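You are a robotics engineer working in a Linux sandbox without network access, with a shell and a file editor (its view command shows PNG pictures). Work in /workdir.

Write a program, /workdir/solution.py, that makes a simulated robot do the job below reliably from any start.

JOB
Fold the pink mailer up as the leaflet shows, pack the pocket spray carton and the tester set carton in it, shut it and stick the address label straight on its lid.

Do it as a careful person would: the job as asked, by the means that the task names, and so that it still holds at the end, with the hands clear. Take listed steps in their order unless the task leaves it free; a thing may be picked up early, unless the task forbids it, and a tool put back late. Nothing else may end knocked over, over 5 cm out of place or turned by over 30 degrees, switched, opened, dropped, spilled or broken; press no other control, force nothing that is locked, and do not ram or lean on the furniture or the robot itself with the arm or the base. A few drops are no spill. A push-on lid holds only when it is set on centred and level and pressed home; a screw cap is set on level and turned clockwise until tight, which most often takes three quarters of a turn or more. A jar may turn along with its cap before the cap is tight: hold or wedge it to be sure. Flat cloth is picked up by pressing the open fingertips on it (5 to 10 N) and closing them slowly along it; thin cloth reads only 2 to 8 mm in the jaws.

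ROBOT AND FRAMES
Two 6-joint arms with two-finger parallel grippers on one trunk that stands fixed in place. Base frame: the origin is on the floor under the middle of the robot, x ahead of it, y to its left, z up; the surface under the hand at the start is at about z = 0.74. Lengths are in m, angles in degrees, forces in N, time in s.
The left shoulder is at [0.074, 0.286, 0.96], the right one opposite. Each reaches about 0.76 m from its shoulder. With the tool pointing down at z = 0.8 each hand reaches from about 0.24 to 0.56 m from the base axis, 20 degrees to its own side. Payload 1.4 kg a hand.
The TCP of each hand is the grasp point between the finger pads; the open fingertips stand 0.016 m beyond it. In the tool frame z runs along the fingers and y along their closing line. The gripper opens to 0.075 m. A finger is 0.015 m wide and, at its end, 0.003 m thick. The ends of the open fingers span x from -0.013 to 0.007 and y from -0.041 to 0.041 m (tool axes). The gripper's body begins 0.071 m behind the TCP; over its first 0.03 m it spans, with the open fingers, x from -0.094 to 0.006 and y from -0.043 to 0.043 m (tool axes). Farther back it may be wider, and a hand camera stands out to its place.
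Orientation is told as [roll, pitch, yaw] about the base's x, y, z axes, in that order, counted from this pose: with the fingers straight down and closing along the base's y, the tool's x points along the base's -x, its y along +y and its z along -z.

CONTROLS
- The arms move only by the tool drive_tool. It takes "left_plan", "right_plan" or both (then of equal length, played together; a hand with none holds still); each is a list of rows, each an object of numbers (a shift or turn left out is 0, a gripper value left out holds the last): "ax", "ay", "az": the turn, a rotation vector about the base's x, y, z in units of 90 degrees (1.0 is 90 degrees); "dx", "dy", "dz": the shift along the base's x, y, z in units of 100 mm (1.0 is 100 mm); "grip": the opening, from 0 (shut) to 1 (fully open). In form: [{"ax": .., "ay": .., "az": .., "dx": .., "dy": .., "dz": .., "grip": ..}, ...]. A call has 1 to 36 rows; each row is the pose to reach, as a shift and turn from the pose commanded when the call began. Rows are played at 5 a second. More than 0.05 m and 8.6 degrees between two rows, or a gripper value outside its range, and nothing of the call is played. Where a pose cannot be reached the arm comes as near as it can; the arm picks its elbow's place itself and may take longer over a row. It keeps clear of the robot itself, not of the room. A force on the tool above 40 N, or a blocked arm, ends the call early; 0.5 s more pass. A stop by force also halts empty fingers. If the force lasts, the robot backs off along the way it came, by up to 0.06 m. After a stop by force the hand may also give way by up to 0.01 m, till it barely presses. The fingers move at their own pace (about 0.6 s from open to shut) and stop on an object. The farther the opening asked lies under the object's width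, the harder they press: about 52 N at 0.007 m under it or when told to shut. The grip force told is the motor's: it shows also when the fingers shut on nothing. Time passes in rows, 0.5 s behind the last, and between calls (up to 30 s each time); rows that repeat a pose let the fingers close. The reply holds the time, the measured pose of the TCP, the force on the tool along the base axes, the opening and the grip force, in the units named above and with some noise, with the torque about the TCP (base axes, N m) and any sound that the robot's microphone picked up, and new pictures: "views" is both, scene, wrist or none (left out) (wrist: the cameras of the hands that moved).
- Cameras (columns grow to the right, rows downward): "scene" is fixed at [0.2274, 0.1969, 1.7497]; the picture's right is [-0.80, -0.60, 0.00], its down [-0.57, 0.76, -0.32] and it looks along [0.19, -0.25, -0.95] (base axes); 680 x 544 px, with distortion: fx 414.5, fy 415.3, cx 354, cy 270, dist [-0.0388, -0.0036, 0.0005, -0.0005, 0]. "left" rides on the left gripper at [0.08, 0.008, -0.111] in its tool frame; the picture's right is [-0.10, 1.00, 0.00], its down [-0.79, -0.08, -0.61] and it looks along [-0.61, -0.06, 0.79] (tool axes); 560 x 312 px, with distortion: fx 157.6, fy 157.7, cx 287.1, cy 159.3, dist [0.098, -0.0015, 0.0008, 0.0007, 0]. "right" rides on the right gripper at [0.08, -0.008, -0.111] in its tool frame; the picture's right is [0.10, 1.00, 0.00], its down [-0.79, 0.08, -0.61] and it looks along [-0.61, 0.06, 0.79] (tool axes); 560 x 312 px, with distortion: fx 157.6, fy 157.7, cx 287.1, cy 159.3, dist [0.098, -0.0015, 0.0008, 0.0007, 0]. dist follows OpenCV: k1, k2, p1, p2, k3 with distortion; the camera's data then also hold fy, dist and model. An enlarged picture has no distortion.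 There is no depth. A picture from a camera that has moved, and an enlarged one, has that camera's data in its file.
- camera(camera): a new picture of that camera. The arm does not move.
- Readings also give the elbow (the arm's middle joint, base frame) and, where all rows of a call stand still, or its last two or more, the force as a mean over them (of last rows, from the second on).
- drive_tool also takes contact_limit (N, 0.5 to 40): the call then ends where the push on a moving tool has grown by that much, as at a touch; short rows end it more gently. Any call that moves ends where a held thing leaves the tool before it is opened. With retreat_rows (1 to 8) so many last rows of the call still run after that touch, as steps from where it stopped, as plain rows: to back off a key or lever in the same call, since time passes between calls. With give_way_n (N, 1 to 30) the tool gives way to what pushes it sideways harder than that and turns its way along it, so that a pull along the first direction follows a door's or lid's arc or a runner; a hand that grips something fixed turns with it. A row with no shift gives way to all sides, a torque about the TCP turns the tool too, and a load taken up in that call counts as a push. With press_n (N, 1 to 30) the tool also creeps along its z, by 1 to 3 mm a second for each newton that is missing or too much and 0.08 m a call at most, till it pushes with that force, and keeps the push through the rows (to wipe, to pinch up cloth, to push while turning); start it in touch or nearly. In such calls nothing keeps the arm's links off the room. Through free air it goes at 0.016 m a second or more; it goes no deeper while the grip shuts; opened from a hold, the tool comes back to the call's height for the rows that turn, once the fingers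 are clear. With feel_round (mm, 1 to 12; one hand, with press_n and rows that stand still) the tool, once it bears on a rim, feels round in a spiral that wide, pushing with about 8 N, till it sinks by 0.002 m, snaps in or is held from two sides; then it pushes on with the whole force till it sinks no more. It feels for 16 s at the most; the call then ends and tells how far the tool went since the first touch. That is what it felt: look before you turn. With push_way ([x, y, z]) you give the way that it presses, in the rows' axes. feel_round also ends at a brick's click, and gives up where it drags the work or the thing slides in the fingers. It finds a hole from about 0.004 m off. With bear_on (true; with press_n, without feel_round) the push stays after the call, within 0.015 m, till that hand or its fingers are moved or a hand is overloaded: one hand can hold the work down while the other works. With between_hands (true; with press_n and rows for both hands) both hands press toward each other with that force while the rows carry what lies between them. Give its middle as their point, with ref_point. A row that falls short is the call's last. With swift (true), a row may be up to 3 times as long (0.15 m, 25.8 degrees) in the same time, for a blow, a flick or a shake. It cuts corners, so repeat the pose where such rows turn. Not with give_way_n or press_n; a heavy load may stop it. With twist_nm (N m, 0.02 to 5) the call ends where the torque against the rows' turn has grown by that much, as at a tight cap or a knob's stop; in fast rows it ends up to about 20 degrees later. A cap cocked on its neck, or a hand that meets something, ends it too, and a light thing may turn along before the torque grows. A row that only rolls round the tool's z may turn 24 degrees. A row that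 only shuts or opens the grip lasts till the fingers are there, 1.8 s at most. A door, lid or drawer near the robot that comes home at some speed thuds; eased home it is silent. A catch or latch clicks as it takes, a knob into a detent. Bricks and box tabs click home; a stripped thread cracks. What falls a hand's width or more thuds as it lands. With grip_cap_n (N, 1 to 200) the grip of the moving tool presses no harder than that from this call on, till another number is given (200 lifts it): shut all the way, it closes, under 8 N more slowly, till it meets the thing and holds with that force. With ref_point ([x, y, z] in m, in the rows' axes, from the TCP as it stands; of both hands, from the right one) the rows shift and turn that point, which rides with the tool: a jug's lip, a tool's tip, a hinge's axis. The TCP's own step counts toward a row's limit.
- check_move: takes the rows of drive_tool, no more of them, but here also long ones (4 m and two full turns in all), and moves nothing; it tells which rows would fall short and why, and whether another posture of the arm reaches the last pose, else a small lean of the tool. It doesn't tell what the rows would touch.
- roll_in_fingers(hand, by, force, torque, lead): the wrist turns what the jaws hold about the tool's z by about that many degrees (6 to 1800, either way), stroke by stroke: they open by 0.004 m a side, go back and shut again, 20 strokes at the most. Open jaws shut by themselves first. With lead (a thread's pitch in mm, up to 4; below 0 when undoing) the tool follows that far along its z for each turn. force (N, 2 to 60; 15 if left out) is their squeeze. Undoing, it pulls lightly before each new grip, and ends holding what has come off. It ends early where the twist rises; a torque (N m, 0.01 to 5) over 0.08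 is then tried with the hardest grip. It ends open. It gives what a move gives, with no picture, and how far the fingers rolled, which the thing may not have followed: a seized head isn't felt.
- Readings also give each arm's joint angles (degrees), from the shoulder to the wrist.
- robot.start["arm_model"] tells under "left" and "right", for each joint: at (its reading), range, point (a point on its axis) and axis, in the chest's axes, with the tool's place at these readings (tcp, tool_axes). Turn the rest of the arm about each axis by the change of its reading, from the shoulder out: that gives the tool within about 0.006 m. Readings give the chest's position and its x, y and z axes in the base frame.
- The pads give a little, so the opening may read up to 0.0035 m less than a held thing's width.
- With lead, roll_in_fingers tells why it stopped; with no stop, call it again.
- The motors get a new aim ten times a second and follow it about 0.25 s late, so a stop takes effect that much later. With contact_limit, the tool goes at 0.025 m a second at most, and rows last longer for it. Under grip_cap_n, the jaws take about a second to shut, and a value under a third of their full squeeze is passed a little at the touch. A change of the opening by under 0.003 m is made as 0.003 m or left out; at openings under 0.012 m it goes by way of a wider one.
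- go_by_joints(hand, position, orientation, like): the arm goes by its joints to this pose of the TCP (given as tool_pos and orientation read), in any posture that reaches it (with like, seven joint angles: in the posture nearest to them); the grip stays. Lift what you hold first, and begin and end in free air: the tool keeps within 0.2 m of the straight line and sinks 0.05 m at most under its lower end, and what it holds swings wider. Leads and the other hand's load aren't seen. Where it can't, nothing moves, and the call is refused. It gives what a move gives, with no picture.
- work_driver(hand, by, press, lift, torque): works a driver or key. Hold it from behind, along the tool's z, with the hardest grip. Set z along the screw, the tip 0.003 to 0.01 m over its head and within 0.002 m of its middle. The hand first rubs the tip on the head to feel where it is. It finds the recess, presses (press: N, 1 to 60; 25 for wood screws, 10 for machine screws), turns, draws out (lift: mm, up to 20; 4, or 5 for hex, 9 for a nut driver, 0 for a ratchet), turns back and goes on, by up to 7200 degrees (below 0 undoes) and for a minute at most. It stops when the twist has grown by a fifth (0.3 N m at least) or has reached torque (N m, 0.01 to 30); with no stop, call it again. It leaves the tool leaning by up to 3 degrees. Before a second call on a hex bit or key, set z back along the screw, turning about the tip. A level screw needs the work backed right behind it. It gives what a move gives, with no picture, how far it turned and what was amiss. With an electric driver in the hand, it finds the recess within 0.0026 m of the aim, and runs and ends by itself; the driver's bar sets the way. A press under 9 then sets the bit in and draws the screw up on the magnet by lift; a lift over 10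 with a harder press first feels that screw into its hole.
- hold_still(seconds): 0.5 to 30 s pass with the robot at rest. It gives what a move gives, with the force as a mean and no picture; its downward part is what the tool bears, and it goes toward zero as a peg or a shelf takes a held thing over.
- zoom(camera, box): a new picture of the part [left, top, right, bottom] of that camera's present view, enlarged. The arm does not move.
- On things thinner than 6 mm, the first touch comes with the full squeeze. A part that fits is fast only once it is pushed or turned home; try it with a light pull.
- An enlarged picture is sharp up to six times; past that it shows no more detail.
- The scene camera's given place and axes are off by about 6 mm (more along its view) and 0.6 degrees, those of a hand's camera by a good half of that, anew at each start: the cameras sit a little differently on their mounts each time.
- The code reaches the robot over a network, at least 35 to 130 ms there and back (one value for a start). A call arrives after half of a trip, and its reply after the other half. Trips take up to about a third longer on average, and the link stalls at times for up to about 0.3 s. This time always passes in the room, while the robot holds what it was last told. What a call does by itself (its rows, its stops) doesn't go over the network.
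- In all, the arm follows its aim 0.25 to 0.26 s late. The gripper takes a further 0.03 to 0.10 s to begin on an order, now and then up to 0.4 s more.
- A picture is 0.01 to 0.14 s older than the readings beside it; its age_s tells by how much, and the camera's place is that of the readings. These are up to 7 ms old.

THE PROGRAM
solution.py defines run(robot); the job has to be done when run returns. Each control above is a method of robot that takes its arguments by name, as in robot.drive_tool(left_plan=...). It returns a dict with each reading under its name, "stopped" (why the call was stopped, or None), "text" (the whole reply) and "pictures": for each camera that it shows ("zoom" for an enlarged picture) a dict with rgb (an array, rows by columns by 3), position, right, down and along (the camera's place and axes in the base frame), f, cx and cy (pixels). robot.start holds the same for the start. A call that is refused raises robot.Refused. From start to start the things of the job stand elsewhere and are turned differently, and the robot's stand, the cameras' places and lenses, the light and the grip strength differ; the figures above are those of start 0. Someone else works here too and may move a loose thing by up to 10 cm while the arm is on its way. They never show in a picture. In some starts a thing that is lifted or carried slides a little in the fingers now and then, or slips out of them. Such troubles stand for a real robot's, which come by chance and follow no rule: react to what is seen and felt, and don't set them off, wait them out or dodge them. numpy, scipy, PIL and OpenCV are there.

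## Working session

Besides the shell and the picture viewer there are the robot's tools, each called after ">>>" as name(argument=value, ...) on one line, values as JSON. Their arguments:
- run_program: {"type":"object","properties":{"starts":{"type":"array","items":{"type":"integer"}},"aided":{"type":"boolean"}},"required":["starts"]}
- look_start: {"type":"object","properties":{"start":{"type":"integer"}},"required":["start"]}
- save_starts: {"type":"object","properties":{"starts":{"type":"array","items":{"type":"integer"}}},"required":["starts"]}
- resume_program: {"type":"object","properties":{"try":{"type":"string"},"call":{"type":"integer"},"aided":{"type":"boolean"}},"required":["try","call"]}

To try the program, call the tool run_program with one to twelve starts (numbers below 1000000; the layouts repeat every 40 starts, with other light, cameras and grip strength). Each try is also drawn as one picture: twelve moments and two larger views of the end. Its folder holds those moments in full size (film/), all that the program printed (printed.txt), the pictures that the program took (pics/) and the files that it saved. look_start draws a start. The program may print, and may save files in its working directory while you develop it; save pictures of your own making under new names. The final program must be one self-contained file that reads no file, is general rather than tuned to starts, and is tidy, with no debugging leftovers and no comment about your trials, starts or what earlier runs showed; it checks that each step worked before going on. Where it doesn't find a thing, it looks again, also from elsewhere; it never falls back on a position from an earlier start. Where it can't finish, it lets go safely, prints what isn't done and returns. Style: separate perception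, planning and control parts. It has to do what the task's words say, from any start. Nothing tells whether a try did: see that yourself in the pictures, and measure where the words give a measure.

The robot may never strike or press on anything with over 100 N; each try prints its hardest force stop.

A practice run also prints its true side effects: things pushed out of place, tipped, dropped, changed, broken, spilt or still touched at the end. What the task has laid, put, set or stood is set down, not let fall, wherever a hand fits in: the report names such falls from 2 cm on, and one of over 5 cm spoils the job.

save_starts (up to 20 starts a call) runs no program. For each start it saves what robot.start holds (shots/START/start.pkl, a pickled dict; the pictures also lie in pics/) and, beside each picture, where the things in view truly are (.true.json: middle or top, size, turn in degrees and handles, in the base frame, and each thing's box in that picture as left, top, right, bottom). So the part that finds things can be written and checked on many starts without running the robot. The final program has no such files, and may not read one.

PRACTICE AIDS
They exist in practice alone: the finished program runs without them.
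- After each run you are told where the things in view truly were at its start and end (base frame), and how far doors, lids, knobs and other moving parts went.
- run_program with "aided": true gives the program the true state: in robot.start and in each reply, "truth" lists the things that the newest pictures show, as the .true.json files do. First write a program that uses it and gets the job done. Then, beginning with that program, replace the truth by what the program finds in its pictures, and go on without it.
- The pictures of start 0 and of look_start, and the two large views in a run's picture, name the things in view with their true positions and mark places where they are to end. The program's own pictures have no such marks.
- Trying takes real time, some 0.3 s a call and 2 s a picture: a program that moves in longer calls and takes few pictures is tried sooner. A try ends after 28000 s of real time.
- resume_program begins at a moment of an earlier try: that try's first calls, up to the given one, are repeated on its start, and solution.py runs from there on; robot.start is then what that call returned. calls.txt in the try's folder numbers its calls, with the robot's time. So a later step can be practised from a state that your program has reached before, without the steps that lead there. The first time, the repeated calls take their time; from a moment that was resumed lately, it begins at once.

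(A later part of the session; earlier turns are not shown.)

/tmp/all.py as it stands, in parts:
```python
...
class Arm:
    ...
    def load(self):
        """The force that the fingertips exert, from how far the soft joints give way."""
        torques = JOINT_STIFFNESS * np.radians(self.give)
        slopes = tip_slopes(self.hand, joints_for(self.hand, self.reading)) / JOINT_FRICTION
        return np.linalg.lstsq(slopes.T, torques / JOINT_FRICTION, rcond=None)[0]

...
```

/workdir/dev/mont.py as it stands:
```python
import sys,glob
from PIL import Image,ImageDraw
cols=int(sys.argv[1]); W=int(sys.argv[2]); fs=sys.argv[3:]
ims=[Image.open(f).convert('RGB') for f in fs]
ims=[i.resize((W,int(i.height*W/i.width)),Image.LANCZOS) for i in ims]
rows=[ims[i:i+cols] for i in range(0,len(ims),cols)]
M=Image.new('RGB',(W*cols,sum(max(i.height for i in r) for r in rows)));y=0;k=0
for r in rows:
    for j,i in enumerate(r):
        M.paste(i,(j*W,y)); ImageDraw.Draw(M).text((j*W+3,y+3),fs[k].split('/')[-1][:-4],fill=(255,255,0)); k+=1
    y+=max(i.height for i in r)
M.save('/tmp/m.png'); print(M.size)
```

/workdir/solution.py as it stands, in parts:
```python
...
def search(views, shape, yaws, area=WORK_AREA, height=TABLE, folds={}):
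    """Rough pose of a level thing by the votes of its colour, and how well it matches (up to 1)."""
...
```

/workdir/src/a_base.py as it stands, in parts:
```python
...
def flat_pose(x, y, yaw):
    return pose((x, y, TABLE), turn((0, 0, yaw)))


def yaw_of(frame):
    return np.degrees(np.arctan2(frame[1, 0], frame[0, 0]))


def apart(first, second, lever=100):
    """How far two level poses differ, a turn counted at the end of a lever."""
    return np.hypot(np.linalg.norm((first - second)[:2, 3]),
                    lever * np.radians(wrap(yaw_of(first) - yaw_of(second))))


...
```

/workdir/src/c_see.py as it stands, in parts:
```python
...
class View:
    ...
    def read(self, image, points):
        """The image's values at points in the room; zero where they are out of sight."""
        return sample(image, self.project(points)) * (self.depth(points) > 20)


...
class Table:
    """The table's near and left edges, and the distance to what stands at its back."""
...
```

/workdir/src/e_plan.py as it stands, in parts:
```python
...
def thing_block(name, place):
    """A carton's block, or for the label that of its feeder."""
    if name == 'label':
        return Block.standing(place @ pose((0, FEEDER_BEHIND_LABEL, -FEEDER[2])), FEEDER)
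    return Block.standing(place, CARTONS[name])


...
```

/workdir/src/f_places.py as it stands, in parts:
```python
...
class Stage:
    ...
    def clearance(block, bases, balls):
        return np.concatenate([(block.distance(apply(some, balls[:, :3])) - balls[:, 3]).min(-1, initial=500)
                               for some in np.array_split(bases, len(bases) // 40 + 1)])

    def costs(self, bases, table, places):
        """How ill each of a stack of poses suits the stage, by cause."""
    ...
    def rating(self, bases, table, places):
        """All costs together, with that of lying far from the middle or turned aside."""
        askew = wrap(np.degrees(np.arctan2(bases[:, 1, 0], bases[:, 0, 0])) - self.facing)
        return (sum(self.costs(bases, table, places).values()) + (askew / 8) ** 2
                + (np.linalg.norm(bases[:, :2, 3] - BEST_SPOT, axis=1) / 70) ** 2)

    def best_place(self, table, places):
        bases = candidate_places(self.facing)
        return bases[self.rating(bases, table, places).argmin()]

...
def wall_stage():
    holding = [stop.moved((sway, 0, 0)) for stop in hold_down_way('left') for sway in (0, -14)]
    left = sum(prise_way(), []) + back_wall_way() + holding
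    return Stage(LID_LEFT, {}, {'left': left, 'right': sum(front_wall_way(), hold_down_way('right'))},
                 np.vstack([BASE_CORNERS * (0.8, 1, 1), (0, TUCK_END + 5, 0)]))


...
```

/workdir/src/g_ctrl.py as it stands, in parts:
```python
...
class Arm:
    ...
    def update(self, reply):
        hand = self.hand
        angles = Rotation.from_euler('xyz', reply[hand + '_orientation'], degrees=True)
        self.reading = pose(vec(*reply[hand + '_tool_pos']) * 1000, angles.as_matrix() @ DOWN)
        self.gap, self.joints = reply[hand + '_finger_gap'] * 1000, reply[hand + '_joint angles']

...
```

```bash
cd /workdir && R=runs/223_start259; ls $R/pics | grep png | awk -F_ '$1>130 && $1<230' | tr '\n' ' '; sed -n '128,180p' $R/calls.txt | awk '{printf "%s:%s:%s ", $1,$2,substr($4,1,5)}'; python dev/mont.py 3 600 $(ls $R/pics/*_scene.png | awk -F'[/_]' '$(NF-1)>130 && $(NF-1)<225' | head -9); grep -n "def raise_front_wall" -A 22 src/j_steps.py; grep -n "def raise_back_wall" -A 24 src/j_steps.py
```

```text
131_left.png 132_scene.png 151_scene.png 152_zoom.png 155_right.png 156_scene.png 161_left.png 162_scene.png 165_left.png 166_scene.png 169_left.png 170_scene.png 173_left.png 178_right.png 179_scene.png 203_scene.png 204_zoom.png 207_right.png 208_scene.png 209_zoom.png 216_left.png 217_scene.png 220_left.png 128:270.5:camer 129:270.9:check 130:274.4:drive 131:276.0:check 132:283.3:drive 133:283.4:camer 134:283.9:camer 135:284.3:check 136:286.9:drive 137:287.0:camer 138:287.5:camer 139:287.9:check 140:290.6:drive 141:290.7:camer 142:291.2:camer 143:291.6:check 144:294.2:drive 145:294.3:camer 146:298.0:drive 147:299.1:drive 148:299.5:check 149:303.0:drive 150:303.1:camer 151:303.7:camer 152:305.1:check 153:308.2:drive 154:311.4:drive 155:313.7:drive 156:316.1:drive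 157:318.9:drive 158:320.2:check 159:323.3:drive 160:326.1:drive 161:330.6:drive 162:336.8:drive 163:344.7:drive 164:352.6:drive 165:360.1:drive 166:362.4:drive 167:364.0:check 168:372.1:drive 169:372.9:drive 170:373.2:check 171:376.9:drive 172:377.0:camer 173:377.1:zoom 174:377.7:check 175:381.2:drive 176:381.3:camer 177:391.7:camer 178:391.9:zoom 179:392.8:drive 180:393.6:drive (1800, 1440)
256:    def raise_front_wall(self):
257-        under, rise, bend = front_wall_way()
258-        with self.folding(['scene', 'right'], ['front'], WALLS_UP['front'], range(0, 101, 4)):
259-            if self.folds.get('front', 0) < 25:
260-                self.get_under_front_wall(under)
261-            else:
262-                self.hold('left', 'base')
263-                self.work('right', under)
264-            self.play('right', rise)
265-            self.play('left', step_back_way(self.steepening_to_press()))
266-            self.holds['left'] = 'base', vec(0, -18, 22)
267-            self.play('right', bend)
268-            self.folds.update(FRONT_EARS_SPRUNG)
269-        require(self.folds['front'] > 72, 'the front wall does not stand')
270-
271-    def fold_ear(self, hand, wall, least):
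272-        ear = f'{wall} ear{MARK[hand]}'
273-        self.hold(OTHER[hand], 'lid' if (hand, wall) == ('right', 'back') else 'front')
274-        self.look(hand)
275-        with self.folding([hand], [ear], 90, EAR_ANGLES):
276-            self.work(hand, ear_way(hand, wall))
277-        require(self.folds[ear] > least, f'a {wall} ear does not stay in')
278-
222:    def raise_back_wall(self):
223-        flat = self.folds.get('back', 0) < 10
224-        self.hold('right', 'base')
225-        if flat and self.strayed():
226-            self.lay_out_blank()
227-            self.hold('right', 'base')
228-        self.look('left')
229-        with self.folding(['scene', 'right'], ['back'], WALLS_UP['back'], range(0, 101, 4)):
230-            if flat:
231-                loosen, pinch, swing = prise_way()
232-                self.work('left', loosen)
233-                self.play('left', [stop.moved(UP * (SKIMMING - self.rig['left'].lag[2])) for stop in pinch])
234-                self.require_card('left')
235-                self.folds['lid'] = PRISED_LID
236-                self.play('left', swing + back_wall_way())
237-            else:
238-                self.work('left', back_wall_way())
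239-        require(self.folds['back'] > 70, 'the back wall does not stand')
240-
241-    def get_under_front_wall(self, under):
242-        """The left hand tilts the mailer by its lid for the right one, and then holds it down."""
243-        self.hold('left', 'lid')
244-        tilt, standing = tilt_way(self.folds, steepening(self.base)), self.folds
245-        self.folds = {**standing, 'back': 88}
246-        self.look('right')
```

View /tmp/m.png

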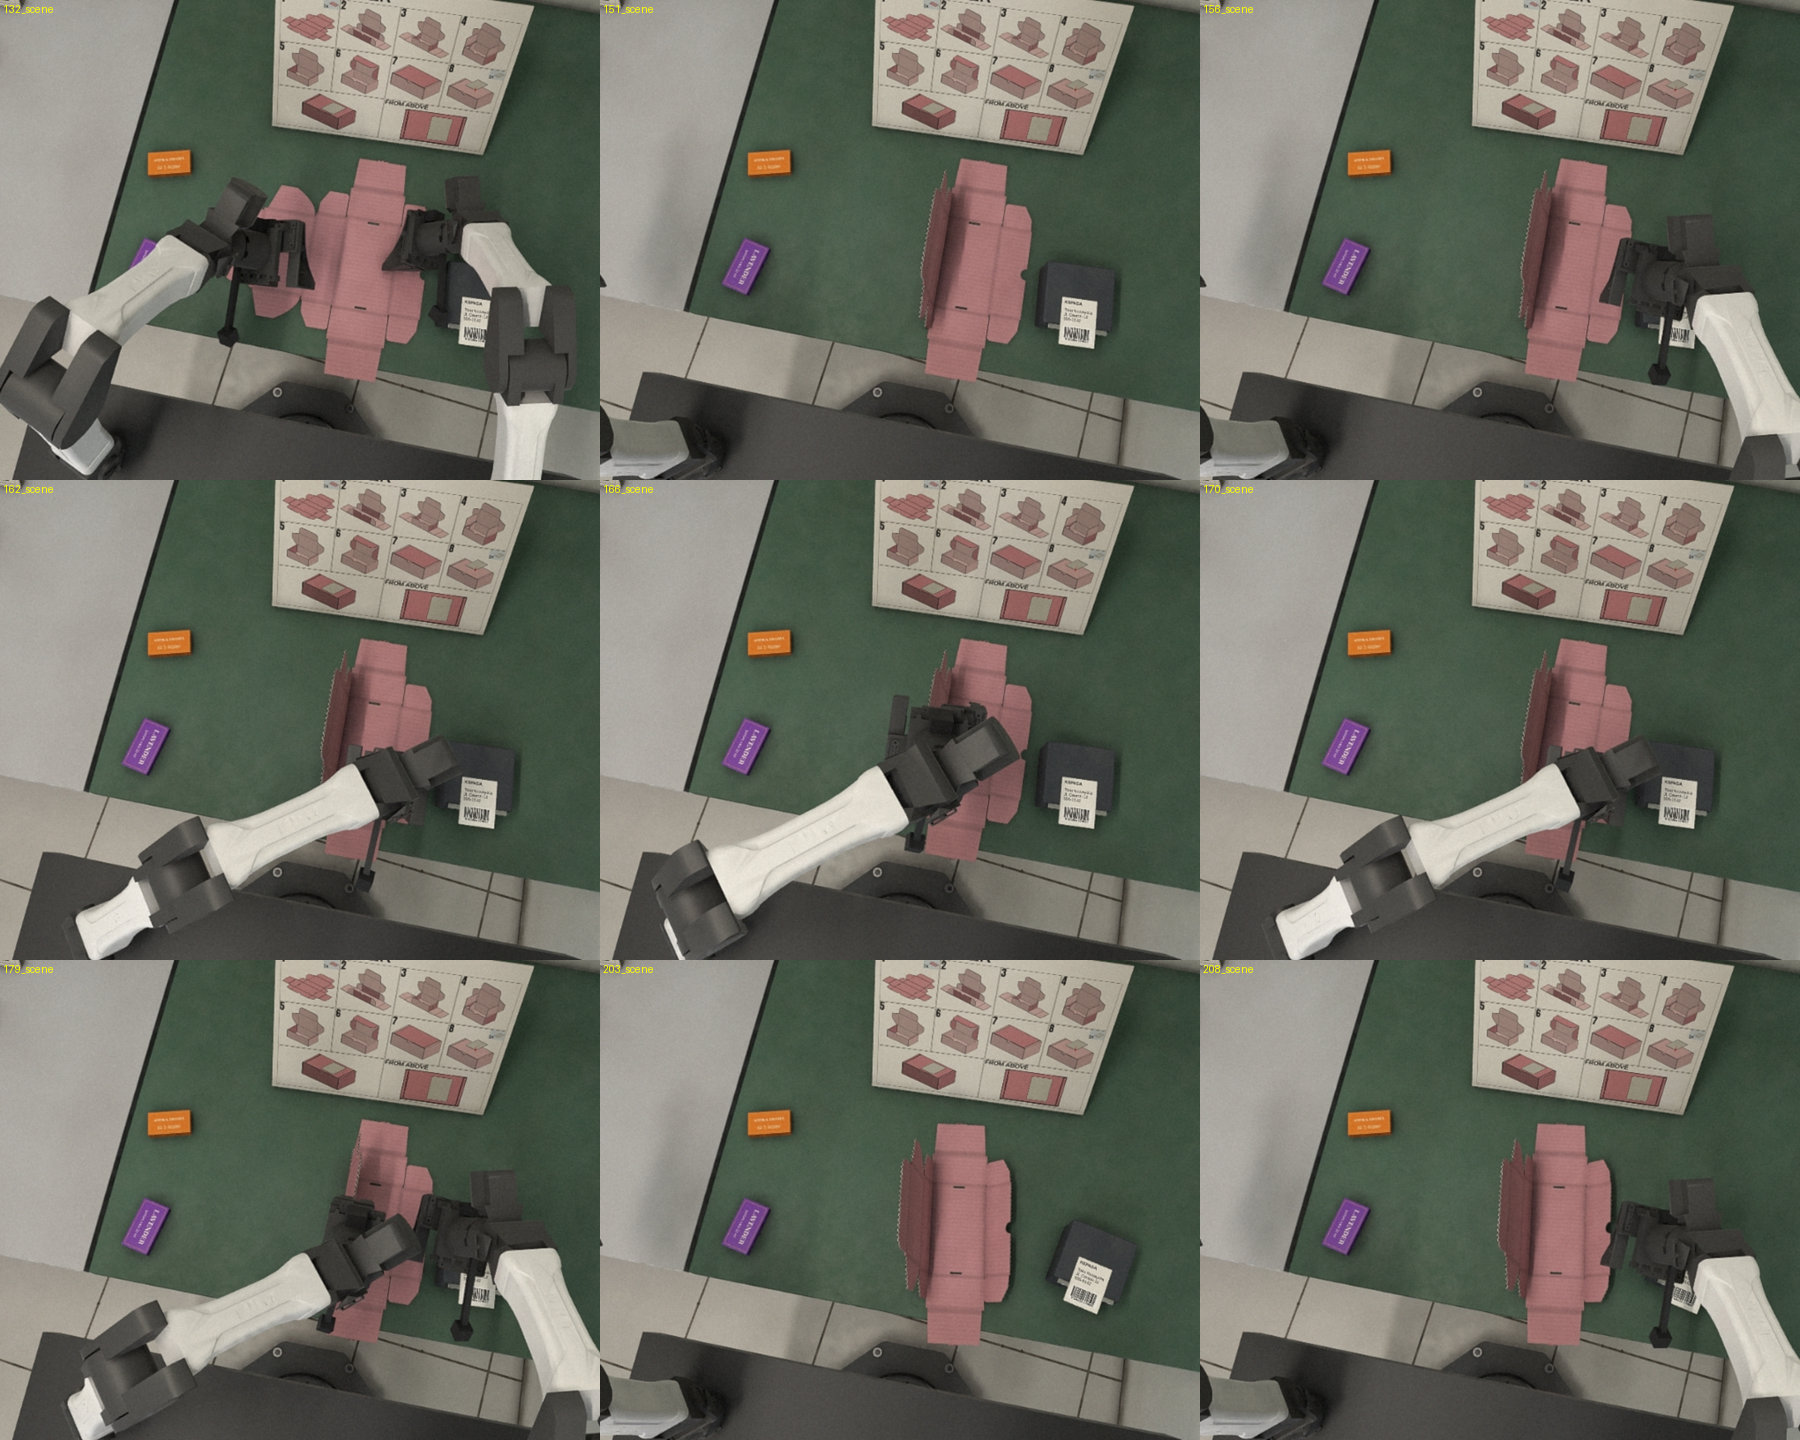

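```bash
cd /workdir && sed -n 1,100p src/f_places.py; grep -n "def lay_out_blank" -B2 -A 30 src/j_steps.py; grep -n "def strayed" -A 8 src/j_steps.py; cat dev/env.py; for d in runs/223_*; do grep -o "lay_out_blank([^)]*)" $d/log.txt | head -1; done | tr '\n' ' '
```

```text
# ============================================================== planning: places on the table

FRONT_EARS_SPRUNG = {'front ear+': -15, 'front ear-': -15}
WALLS_UP = {'front': 88, 'back': 82, **FRONT_EARS_SPRUNG}
BASE_CORNERS = PANELS['base'].outline
BEST_SPOT = vec(400, -10)
HANDY_SPOT = vec(380, 280)


def side_folded(hand):
    side = [name + MARK[hand] for name in ('front ear', 'back ear', 'outer', 'top', 'inner')]
    return dict.fromkeys(['front', 'back', *side], 90)


TRAY = {**side_folded('right'), **side_folded('left')}
SHUT = {**TRAY, 'lid': 90, 'tuck': 90, 'wing+': 90, 'wing-': 90}


def thinned(balls, cell=16):
    return balls[np.unique(np.round(balls / cell), axis=0, return_index=True)[1]]


def shortfall(have, want, unit_of_cost):
    return (np.maximum(want - have, 0) / unit_of_cost) ** 2


def crowding(clearance):
    return shortfall(clearance, 22, 5) + shortfall(clearance, 11, 2)


def candidate_places(facing):
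    return np.array([flat_pose(x, y, facing + yaw) for yaw in (0, -8, 8, -16, 16)
                     for x in range(315, 511, 15) for y in range(-180, 181, 15)])


class Stage:
    """The room that the mailer in one state and the hands' ways on it take up, in its axes."""

    def __init__(self, facing, folds, ways, carried=BASE_CORNERS):
        self.facing, self.carried, self.tools = facing, carried, {}
        card = MAILER.points('edge', np.eye(4), folds)
        self.card, self.hands = thinned(np.c_[card, np.zeros(len(card))]), np.zeros((0, 4))
        for hand, way in ways.items():
            self.tools[hand] = np.array([stop.tool for stop in way])
            for stop in way:
                balls = np.vstack([GUARD_BALL, hand_balls(stop.gap)])
                self.hands = np.vstack([self.hands, np.c_[apply(stop.tool, balls[:, :3]), balls[:, 3]]])
        self.hands = thinned(self.hands)
        low = self.hands[(self.hands[:, 3] < GUARD_BALL[3]) & (self.hands[:, 2] - self.hands[:, 3] < 90)]
        self.balls = np.vstack([self.card, low])

    @staticmethod
    def clearance(block, bases, balls):
        return np.concatenate([(block.distance(apply(some, balls[:, :3])) - balls[:, 3]).min(-1, initial=500)
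                               for some in np.array_split(bases, len(bases) // 40 + 1)])

    def costs(self, bases, table, places):
        """How ill each of a stack of poses suits the stage, by cause."""
        costs = {'edge': shortfall(table.inset(apply(bases, self.carried)).min(-1), 12, 4),
                 'back': crowding(self.clearance(table, bases, self.card)),
                 'trunk': shortfall(self.clearance(TRUNK, bases, self.hands), 22, 3)
                 + shortfall(self.clearance(TRUNK, bases, self.card), -15, 12)}
        for hand, tools in self.tools.items():
            costs[hand] = shortfall(joint_room(hand, bases[:, None] @ tools).min(-1), 12, 2.5)
        for name, place in places.items():
            near = crowding(self.clearance(thing_block(name, place), bases, self.balls))
            costs[name] = np.minimum(near, 14) if name in CARTONS else near
        return costs

    def rating(self, bases, table, places):
        """All costs together, with that of lying far from the middle or turned aside."""
        askew = wrap(np.degrees(np.arctan2(bases[:, 1, 0], bases[:, 0, 0])) - self.facing)
        return (sum(self.costs(bases, table, places).values()) + (askew / 8) ** 2
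                + (np.linalg.norm(bases[:, :2, 3] - BEST_SPOT, axis=1) / 70) ** 2)

    def best_place(self, table, places):
        bases = candidate_places(self.facing)
        return bases[self.rating(bases, table, places).argmin()]

    def swept(self, bases):
        """The balls in the room that are low enough to meet a carton."""
        low = self.balls[self.balls[:, 2] - self.balls[:, 3] < 28]
        return thinned(np.c_[apply(bases, low[:, :3]).reshape(-1, 3), np.tile(low[:, 3], len(bases))], 10)


def side_stage(hand):
    """One hand folds the ears and the double wall on its side while the other holds the mailer."""
    holder, (scoop, lifts) = OTHER[hand], scoop_way(hand)
    holds = holding_way(holder, 'front', WALLS_UP) + holding_way(holder, 'lid', WALLS_UP) * (hand == 'right')
    return Stage(LID_AWAY, {**WALLS_UP, **(side_folded('right') if hand == 'left' else {})}, {
        holder: holds + [holds[-1].moved(UP * lifts[0])],
        hand: ear_way(hand, 'front') + ear_way(hand, 'back') + scoop + roll_way(hand) + click_way(hand)})


def wall_stage():
    holding = [stop.moved((sway, 0, 0)) for stop in hold_down_way('left') for sway in (0, -14)]
    left = sum(prise_way(), []) + back_wall_way() + holding
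    return Stage(LID_LEFT, {}, {'left': left, 'right': sum(front_wall_way(), hold_down_way('right'))},
109-        self.move({hand: [Stop(self.rig[hand].tool), Stop(pose(UP * 40) @ self.rig[hand].tool)] for hand in HANDS})
110-
111:    def lay_out_blank(self):
112-        stage, mover = wall_stage(), Stage(LID_LEFT, {}, {}, np.array([(0, 41, 0)]) + BASE_CORNERS / 2)
113-        for leeway in (0, 0, 0, 0, 3, 8, 20, 50):
114-            self.find_blank()
115-            path = self.route(stage, mover, leeway)
116-            if path is None:
117-                self.berth = self.base
118-                return
119-            self.drag(path)
120-        raise Failure('the blank does not follow the hands')
121-
122-    def bring(self, stage, hand, place):
123-        """Pinch the mailer and slide it to where there is room for a stage."""
124-        steeper = steepening(self.base)
125-        mover = Stage(stage.facing, self.folds, {hand: pinch_way(hand, place, self.folds, steeper)[-1:]})
126-        path = self.route(stage, mover)
127-        self.berth = self.base
128-        self.hold(hand, place, path)
129-        if steeper > 4:
130-            self.let_go(hand)
131-
132-    def carton_room(self, name):
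133-        blocks = self.obstacles(name) + mailer_blocks(self.base, self.folds)
134-        return Room('left', hand_balls(CARTONS[name][1] + 20), blocks)
135-
136-    def draw_nearer(self, name):
137-        """Press on a carton that cannot be gripped where it lies, and slide it to a better place."""
138-        top = apply(self.places[name], UP * CARTONS[name][2])
139-        shift, rotation = plan_nudge(self.carton_room(name), self.table, top)
140-        pull = unit(shift)
141-        above, down, pressed = press_on(top, rotation, 7)
25:    def strayed(self):
26-        """Whether the mailer has left the place that it was brought to."""
27-        return apart(self.base, self.berth) > 30
28-
29-    def steepening_to_press(self):
30-        """The left hand's command lies far beyond it while it presses on the base, and must clear the trunk too."""
31-        trunk, choices = Room('left', hand_balls(0), []), steepening(self.base) + np.arange(0, 26, 5)
32-        commands = [self.rig['left'].command_for(hold_down_way('left', steeper)[-1].placed(self.base))
33-                    for steeper in choices]
import glob
exec(''.join(open(f).read() for f in sorted(glob.glob('/workdir/src/*.py'))))
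np.set_printoptions(precision=1, suppress=True, linewidth=220)
lay_out_blank(405,-29,-0) lay_out_blank(407,19,8) lay_out_blank(403,-49,1) lay_out_blank(449,-21,7) lay_out_blank(403,-10,1) lay_out_blank(445,-46,2) lay_out_blank(406,-62,8) lay_out_blank(370,44,4) lay_out_blank(394,-13,8) lay_out_blank(479,-45,1) lay_out_blank(452,-61,1) lay_out_blank(433,47,8) 
```

```bash
cd /workdir && grep -n "def route" -A 26 src/j_steps.py; cat > /tmp/t.py <<'E'
exec(open('/workdir/dev/env.py').read())
import pickle
for run in ('223_start259', '223_start251'):
    d = pickle.load(open(f'/workdir/runs/{run}/s3.pkl', 'rb')); table = Table.__new__(Table); table.__dict__.update(d['table'])
    places, base = d['job']['places'], d['job']['base']; stage = wall_stage()
    best = stage.best_place(table, places); print(run, 'table near', table.near, 'left', table.left, {k: v[:2, 3] for k, v in places.items()})
    for b in (base, best, flat_pose(452, -30, 0), flat_pose(452, 0, 0), flat_pose(420, 0, 0), flat_pose(405, -15, 8)):
        print(b[:2, 3], round(yaw_of(b)), round(stage.rating(b[None], table, places)[0], 1), {k: round(float(v[0]), 1) for k, v in stage.costs(b[None], table, places).items()}, stage.clearance(thing_block('label', places['label']), b[None], stage.balls))
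E
python /tmp/t.py
```

```text
64:    def route(self, stage, mover, leeway=0):
65-        """The path to a better place for a stage, with cartons cleared off it; None if this one will do."""
66-        self.check_cartons()
67-        for _ in range(4):
68-            goal = stage.best_place(self.table, self.places)
69-            here, there = stage.rating(np.array([self.base, goal]), self.table, self.places)
70-            stays = here < there + leeway + (2.5 if apart(self.base, goal) > 15 else 25)
71-            path = self.base[None] if stays else plan_slide(mover, self.base, goal, self.table, self.places)
72-            swept = np.vstack([stage.swept(path[-1:]), mover.swept(path)])
73-            blocking = [name for name in CARTONS if name in self.places
74-                        and in_the_way(name, self.places[name], swept)]
75-            if not blocking:
76-                break
77-            self.insist(self.put_aside, blocking[0], swept)
78-        return path if len(path) > 1 else None
79-
80-    def pull(self, tools):
81-        """Take both pressing hands through their poses, as long as the blank follows."""
82-        pulls, arms = {}, self.rig.arms
83-        for hand, arm in arms.items():
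84-            steps, lower = np.diff(tools[hand][:, :3, 3], axis=0), pose(UP * -np.clip(arm.lag[2], -8, 8))
85-            drags = steps / np.maximum(np.linalg.norm(steps, axis=1, keepdims=True), 3) * DRAG_FORCE / 2
86-            pulls[hand] = [Stop(lower @ tool, push=arm.aim.push + drag, speed=70)
87-                           for tool, drag in zip(tools[hand][1:], drags)]
88-        for first in range(0, len(pulls['left']), 4):
89-            self.move({hand: way[first:first + 4] for hand, way in pulls.items()}, in_step=True)
90-            require(all(np.linalg.norm(arm.lag) < STUCK for arm in arms.values()), 'the blank sticks')
223_start259 table near 260.0 left 432.0 {'spray': array([369.8, 341.2]), 'tester': array([576.3, 348.9]), 'label': array([ 362.5, -261.3])}
[449.8 -60. ] 0 43.2 {'edge': 0.0, 'back': 0.0, 'trunk': 0.0, 'left': 0.0, 'right': 0.0, 'spray': 0.0, 'tester': 0.0, 'label': 42.2} [1.1]
[450. -60.] 8 13.6 {'edge': 0.0, 'back': 0.0, 'trunk': 0.0, 'left': 0.0, 'right': 0.0, 'spray': 0.0, 'tester': 0.0, 'label': 11.6} [7.4]
[452. -30.] 0 32.8 {'edge': 0.0, 'back': 0.0, 'trunk': 0.0, 'left': 0.7, 'right': 0.0, 'spray': 0.0, 'tester': 0.0, 'label': 31.5} [2.8]
[452.   0.] 0 45.8 {'edge': 0.0, 'back': 0.0, 'trunk': 0.0, 'left': 21.0, 'right': 0.0, 'spray': 0.0, 'tester': 0.0, 'label': 24.2} [4.2]
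[420.   0.] 0 346.4 {'edge': 0.0, 'back': 0.0, 'trunk': 0.0, 'left': 4.9, 'right': 0.0, 'spray': 14.0, 'tester': 0.0, 'label': 327.4} [-20.9]
[405. -15.] 8 229.9 {'edge': 0.0, 'back': 0.0, 'trunk': 0.0, 'left': 0.0, 'right': 0.0, 'spray': 14.0, 'tester': 0.0, 'label': 214.8} [-14.4]
223_start251 table near 176.0 left 428.0 {'spray': array([258.3, 319. ]), 'tester': array([411. , 359.3]), 'label': array([ 324.6, -287.1])}
[401.6 -64.5] 7 19.1 {'edge': 0.0, 'back': 0.0, 'trunk': 0.0, 'left': 0.0, 'right': 0.0, 'spray': 0.0, 'tester': 0.0, 'label': 17.8} [5.7]
[420. -60.] 8 13.3 {'edge': 0.0, 'back': 0.1, 'trunk': 0.0, 'left': 0.0, 'right': 0.0, 'spray': 0.0, 'tester': 0.0, 'label': 11.6} [7.4]
[452. -30.] 0 250.3 {'edge': 0.0, 'back': 237.4, 'trunk': 0.0, 'left': 0.7, 'right': 0.0, 'spray': 0.0, 'tester': 0.0, 'label': 11.6} [7.4]
[452.   0.] 0 262.8 {'edge': 0.0, 'back': 237.4, 'trunk': 0.0, 'left': 21.0, 'right': 0.0, 'spray': 0.0, 'tester': 0.0, 'label': 3.8} [12.3]
[420.   0.] 0 27.5 {'edge': 0.0, 'back': 0.1, 'trunk': 0.0, 'left': 4.9, 'right': 0.0, 'spray': 0.0, 'tester': 14.0, 'label': 8.4} [8.7]
[405. -15.] 8 26.6 {'edge': 0.0, 'back': 0.0, 'trunk': 0.0, 'left': 0.0, 'right': 0.0, 'spray': 0.0, 'tester': 14.0, 'label': 11.6} [7.4]
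```

```bash
cd /workdir && cat > /tmp/t.py <<'E'
exec(open('/workdir/dev/env.py').read())
import pickle
from multiprocessing import Pool
stage = wall_stage()
def one(f):
    d = pickle.load(open(f, 'rb')); table = Table.__new__(Table); table.__dict__.update(d['table'])
    places, base = d['job']['places'], d['job']['berth']
    best = stage.best_place(table, places); a, b = stage.rating(np.array([base, best]), table, places)
    return f"{f.split('/')[-2][4:].replace('start','')}:{a:.0f}/{b:.0f}/d{apart(base, best):.0f}/c{stage.clearance(thing_block('label', places['label']), base[None], stage.balls)[0]:.0f}"
with Pool(4) as p: print(' '.join(p.map(one, sorted(glob.glob('/workdir/runs/2[12]*/s3.pkl')))))
E
timeout 200 python /tmp/t.py
```

```text
204:29/5/d10/c16 209:4/1/d20/c30 210:1/0/d31/c34 212:10/10/d3/c20 215:0/0/d3/c26 220:6/0/d12/c19 223:4/5/d5/c46 226:1/1/d5/c21 228:8/14/d6/c20 231:3/2/d5/c17 232:13/3/d10/c34 234:0/0/d5/c35 201:0/0/d3/c55 208:2/1/d4/c28 213:10/6/d5/c24 216:23/0/d13/c23 224:20/15/d4/c7 227:1/1/d2/c24 228:3/2/d29/c32 229:0/0/d2/c40 230:19/11/d6/c26 233:1/1/d2/c25 235:1/1/d8/c49 268:3/1/d71/c23 240:0/0/d1/c50 242:1/1/d4/c27 243:0/0/d5/c56 245:18/15/d6/c7 246:1/1/d14/c17 247:1/1/d6/c27 251:19/13/d14/c6 254:38/20/d9/c18 257:3/1/d5/c28 258:2/3/d2/c23 259:27/14/d13/c4 261:14/10/d3/c8
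```

```bash
cd /workdir && cat src/*.py > solution.py && cp solution.py final_224.py && python -m py_compile solution.py && awk 'length > 120 {print FNR}' solution.py; python - <<'E'
import re, ast, collections
s = open('/workdir/solution.py').read(); t = ast.parse(s)
words = collections.Counter(re.findall(r'[A-Za-z_]\w*', s))
names = [n.name for n in ast.walk(t) if isinstance(n, (ast.FunctionDef, ast.ClassDef))] + [x.id for n in ast.walk(t) if isinstance(n, ast.Assign) for g in n.targets for x in ast.walk(g) if isinstance(x, ast.Name)]
print('unused', sorted({n for n in names if words[n] < 2}))
print(len(s.splitlines()), [l for l in s.splitlines() if re.search(r'print\(|open\(|pickle|truth\b|start \d|trial', l)])
E
cat src/k_run.py; grep -n "#" solution.py | cut -c1-110
```

```text
unused ['__getitem__', 'run']
2762 ['        def misfit(trial):', '            frames = shape.frames(*model(trial))', '    def reopen(self):', '    """One arm: what its motors read, what it was told, and how far both are from the truth."""', '        way = self.approach_mailer(hand, lambda: LidWays(hand, self.folds).reopen())', '        print(f\'Stopped: {trouble}. Not done: {", ".join(to_do)}.\')']


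def run(robot):
    job = Job(robot)
    to_do = {'laying out the blank': job.get_ready, 'raising the front and back walls': job.fold_walls,
             'folding the side walls': job.fold_sides, 'packing the cartons': job.pack_cartons,
             'shutting the lid': job.shut, 'sticking on the label': job.label}
    try:
        for name in list(to_do):
            to_do[name]()
            del to_do[name]
    except Exception as trouble:
        print(f'Stopped: {trouble}. Not done: {", ".join(to_do)}.')
    job.stand_clear()
15:# ============================================================== geometry
120:# ============================================================== the mailer's shape
188:# ============================================================== the other things' shapes
189:# Label axes: u across, v along it from the free end to the far end, origin at its middle.
197:# ============================================================== the robot's shape
344:# ============================================================== perception: pictures
486:# ============================================================== perception: things
752:# ============================================================== perception: the robot's own errors
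867:# ============================================================== planning: room to move
999:# ============================================================== planning: the folds
1000:# These ways are lists of stops in the mailer's axes.
1315:# ============================================================== planning: the cartons
1357:# ============================================================== planning: the label
1444:# ============================================================== planning: places on the table
1699:# ============================================================== control
1952:# ============================================================== control: the job
2060:# ============================================================== control: looking
2267:# ============================================================== control: the steps
```

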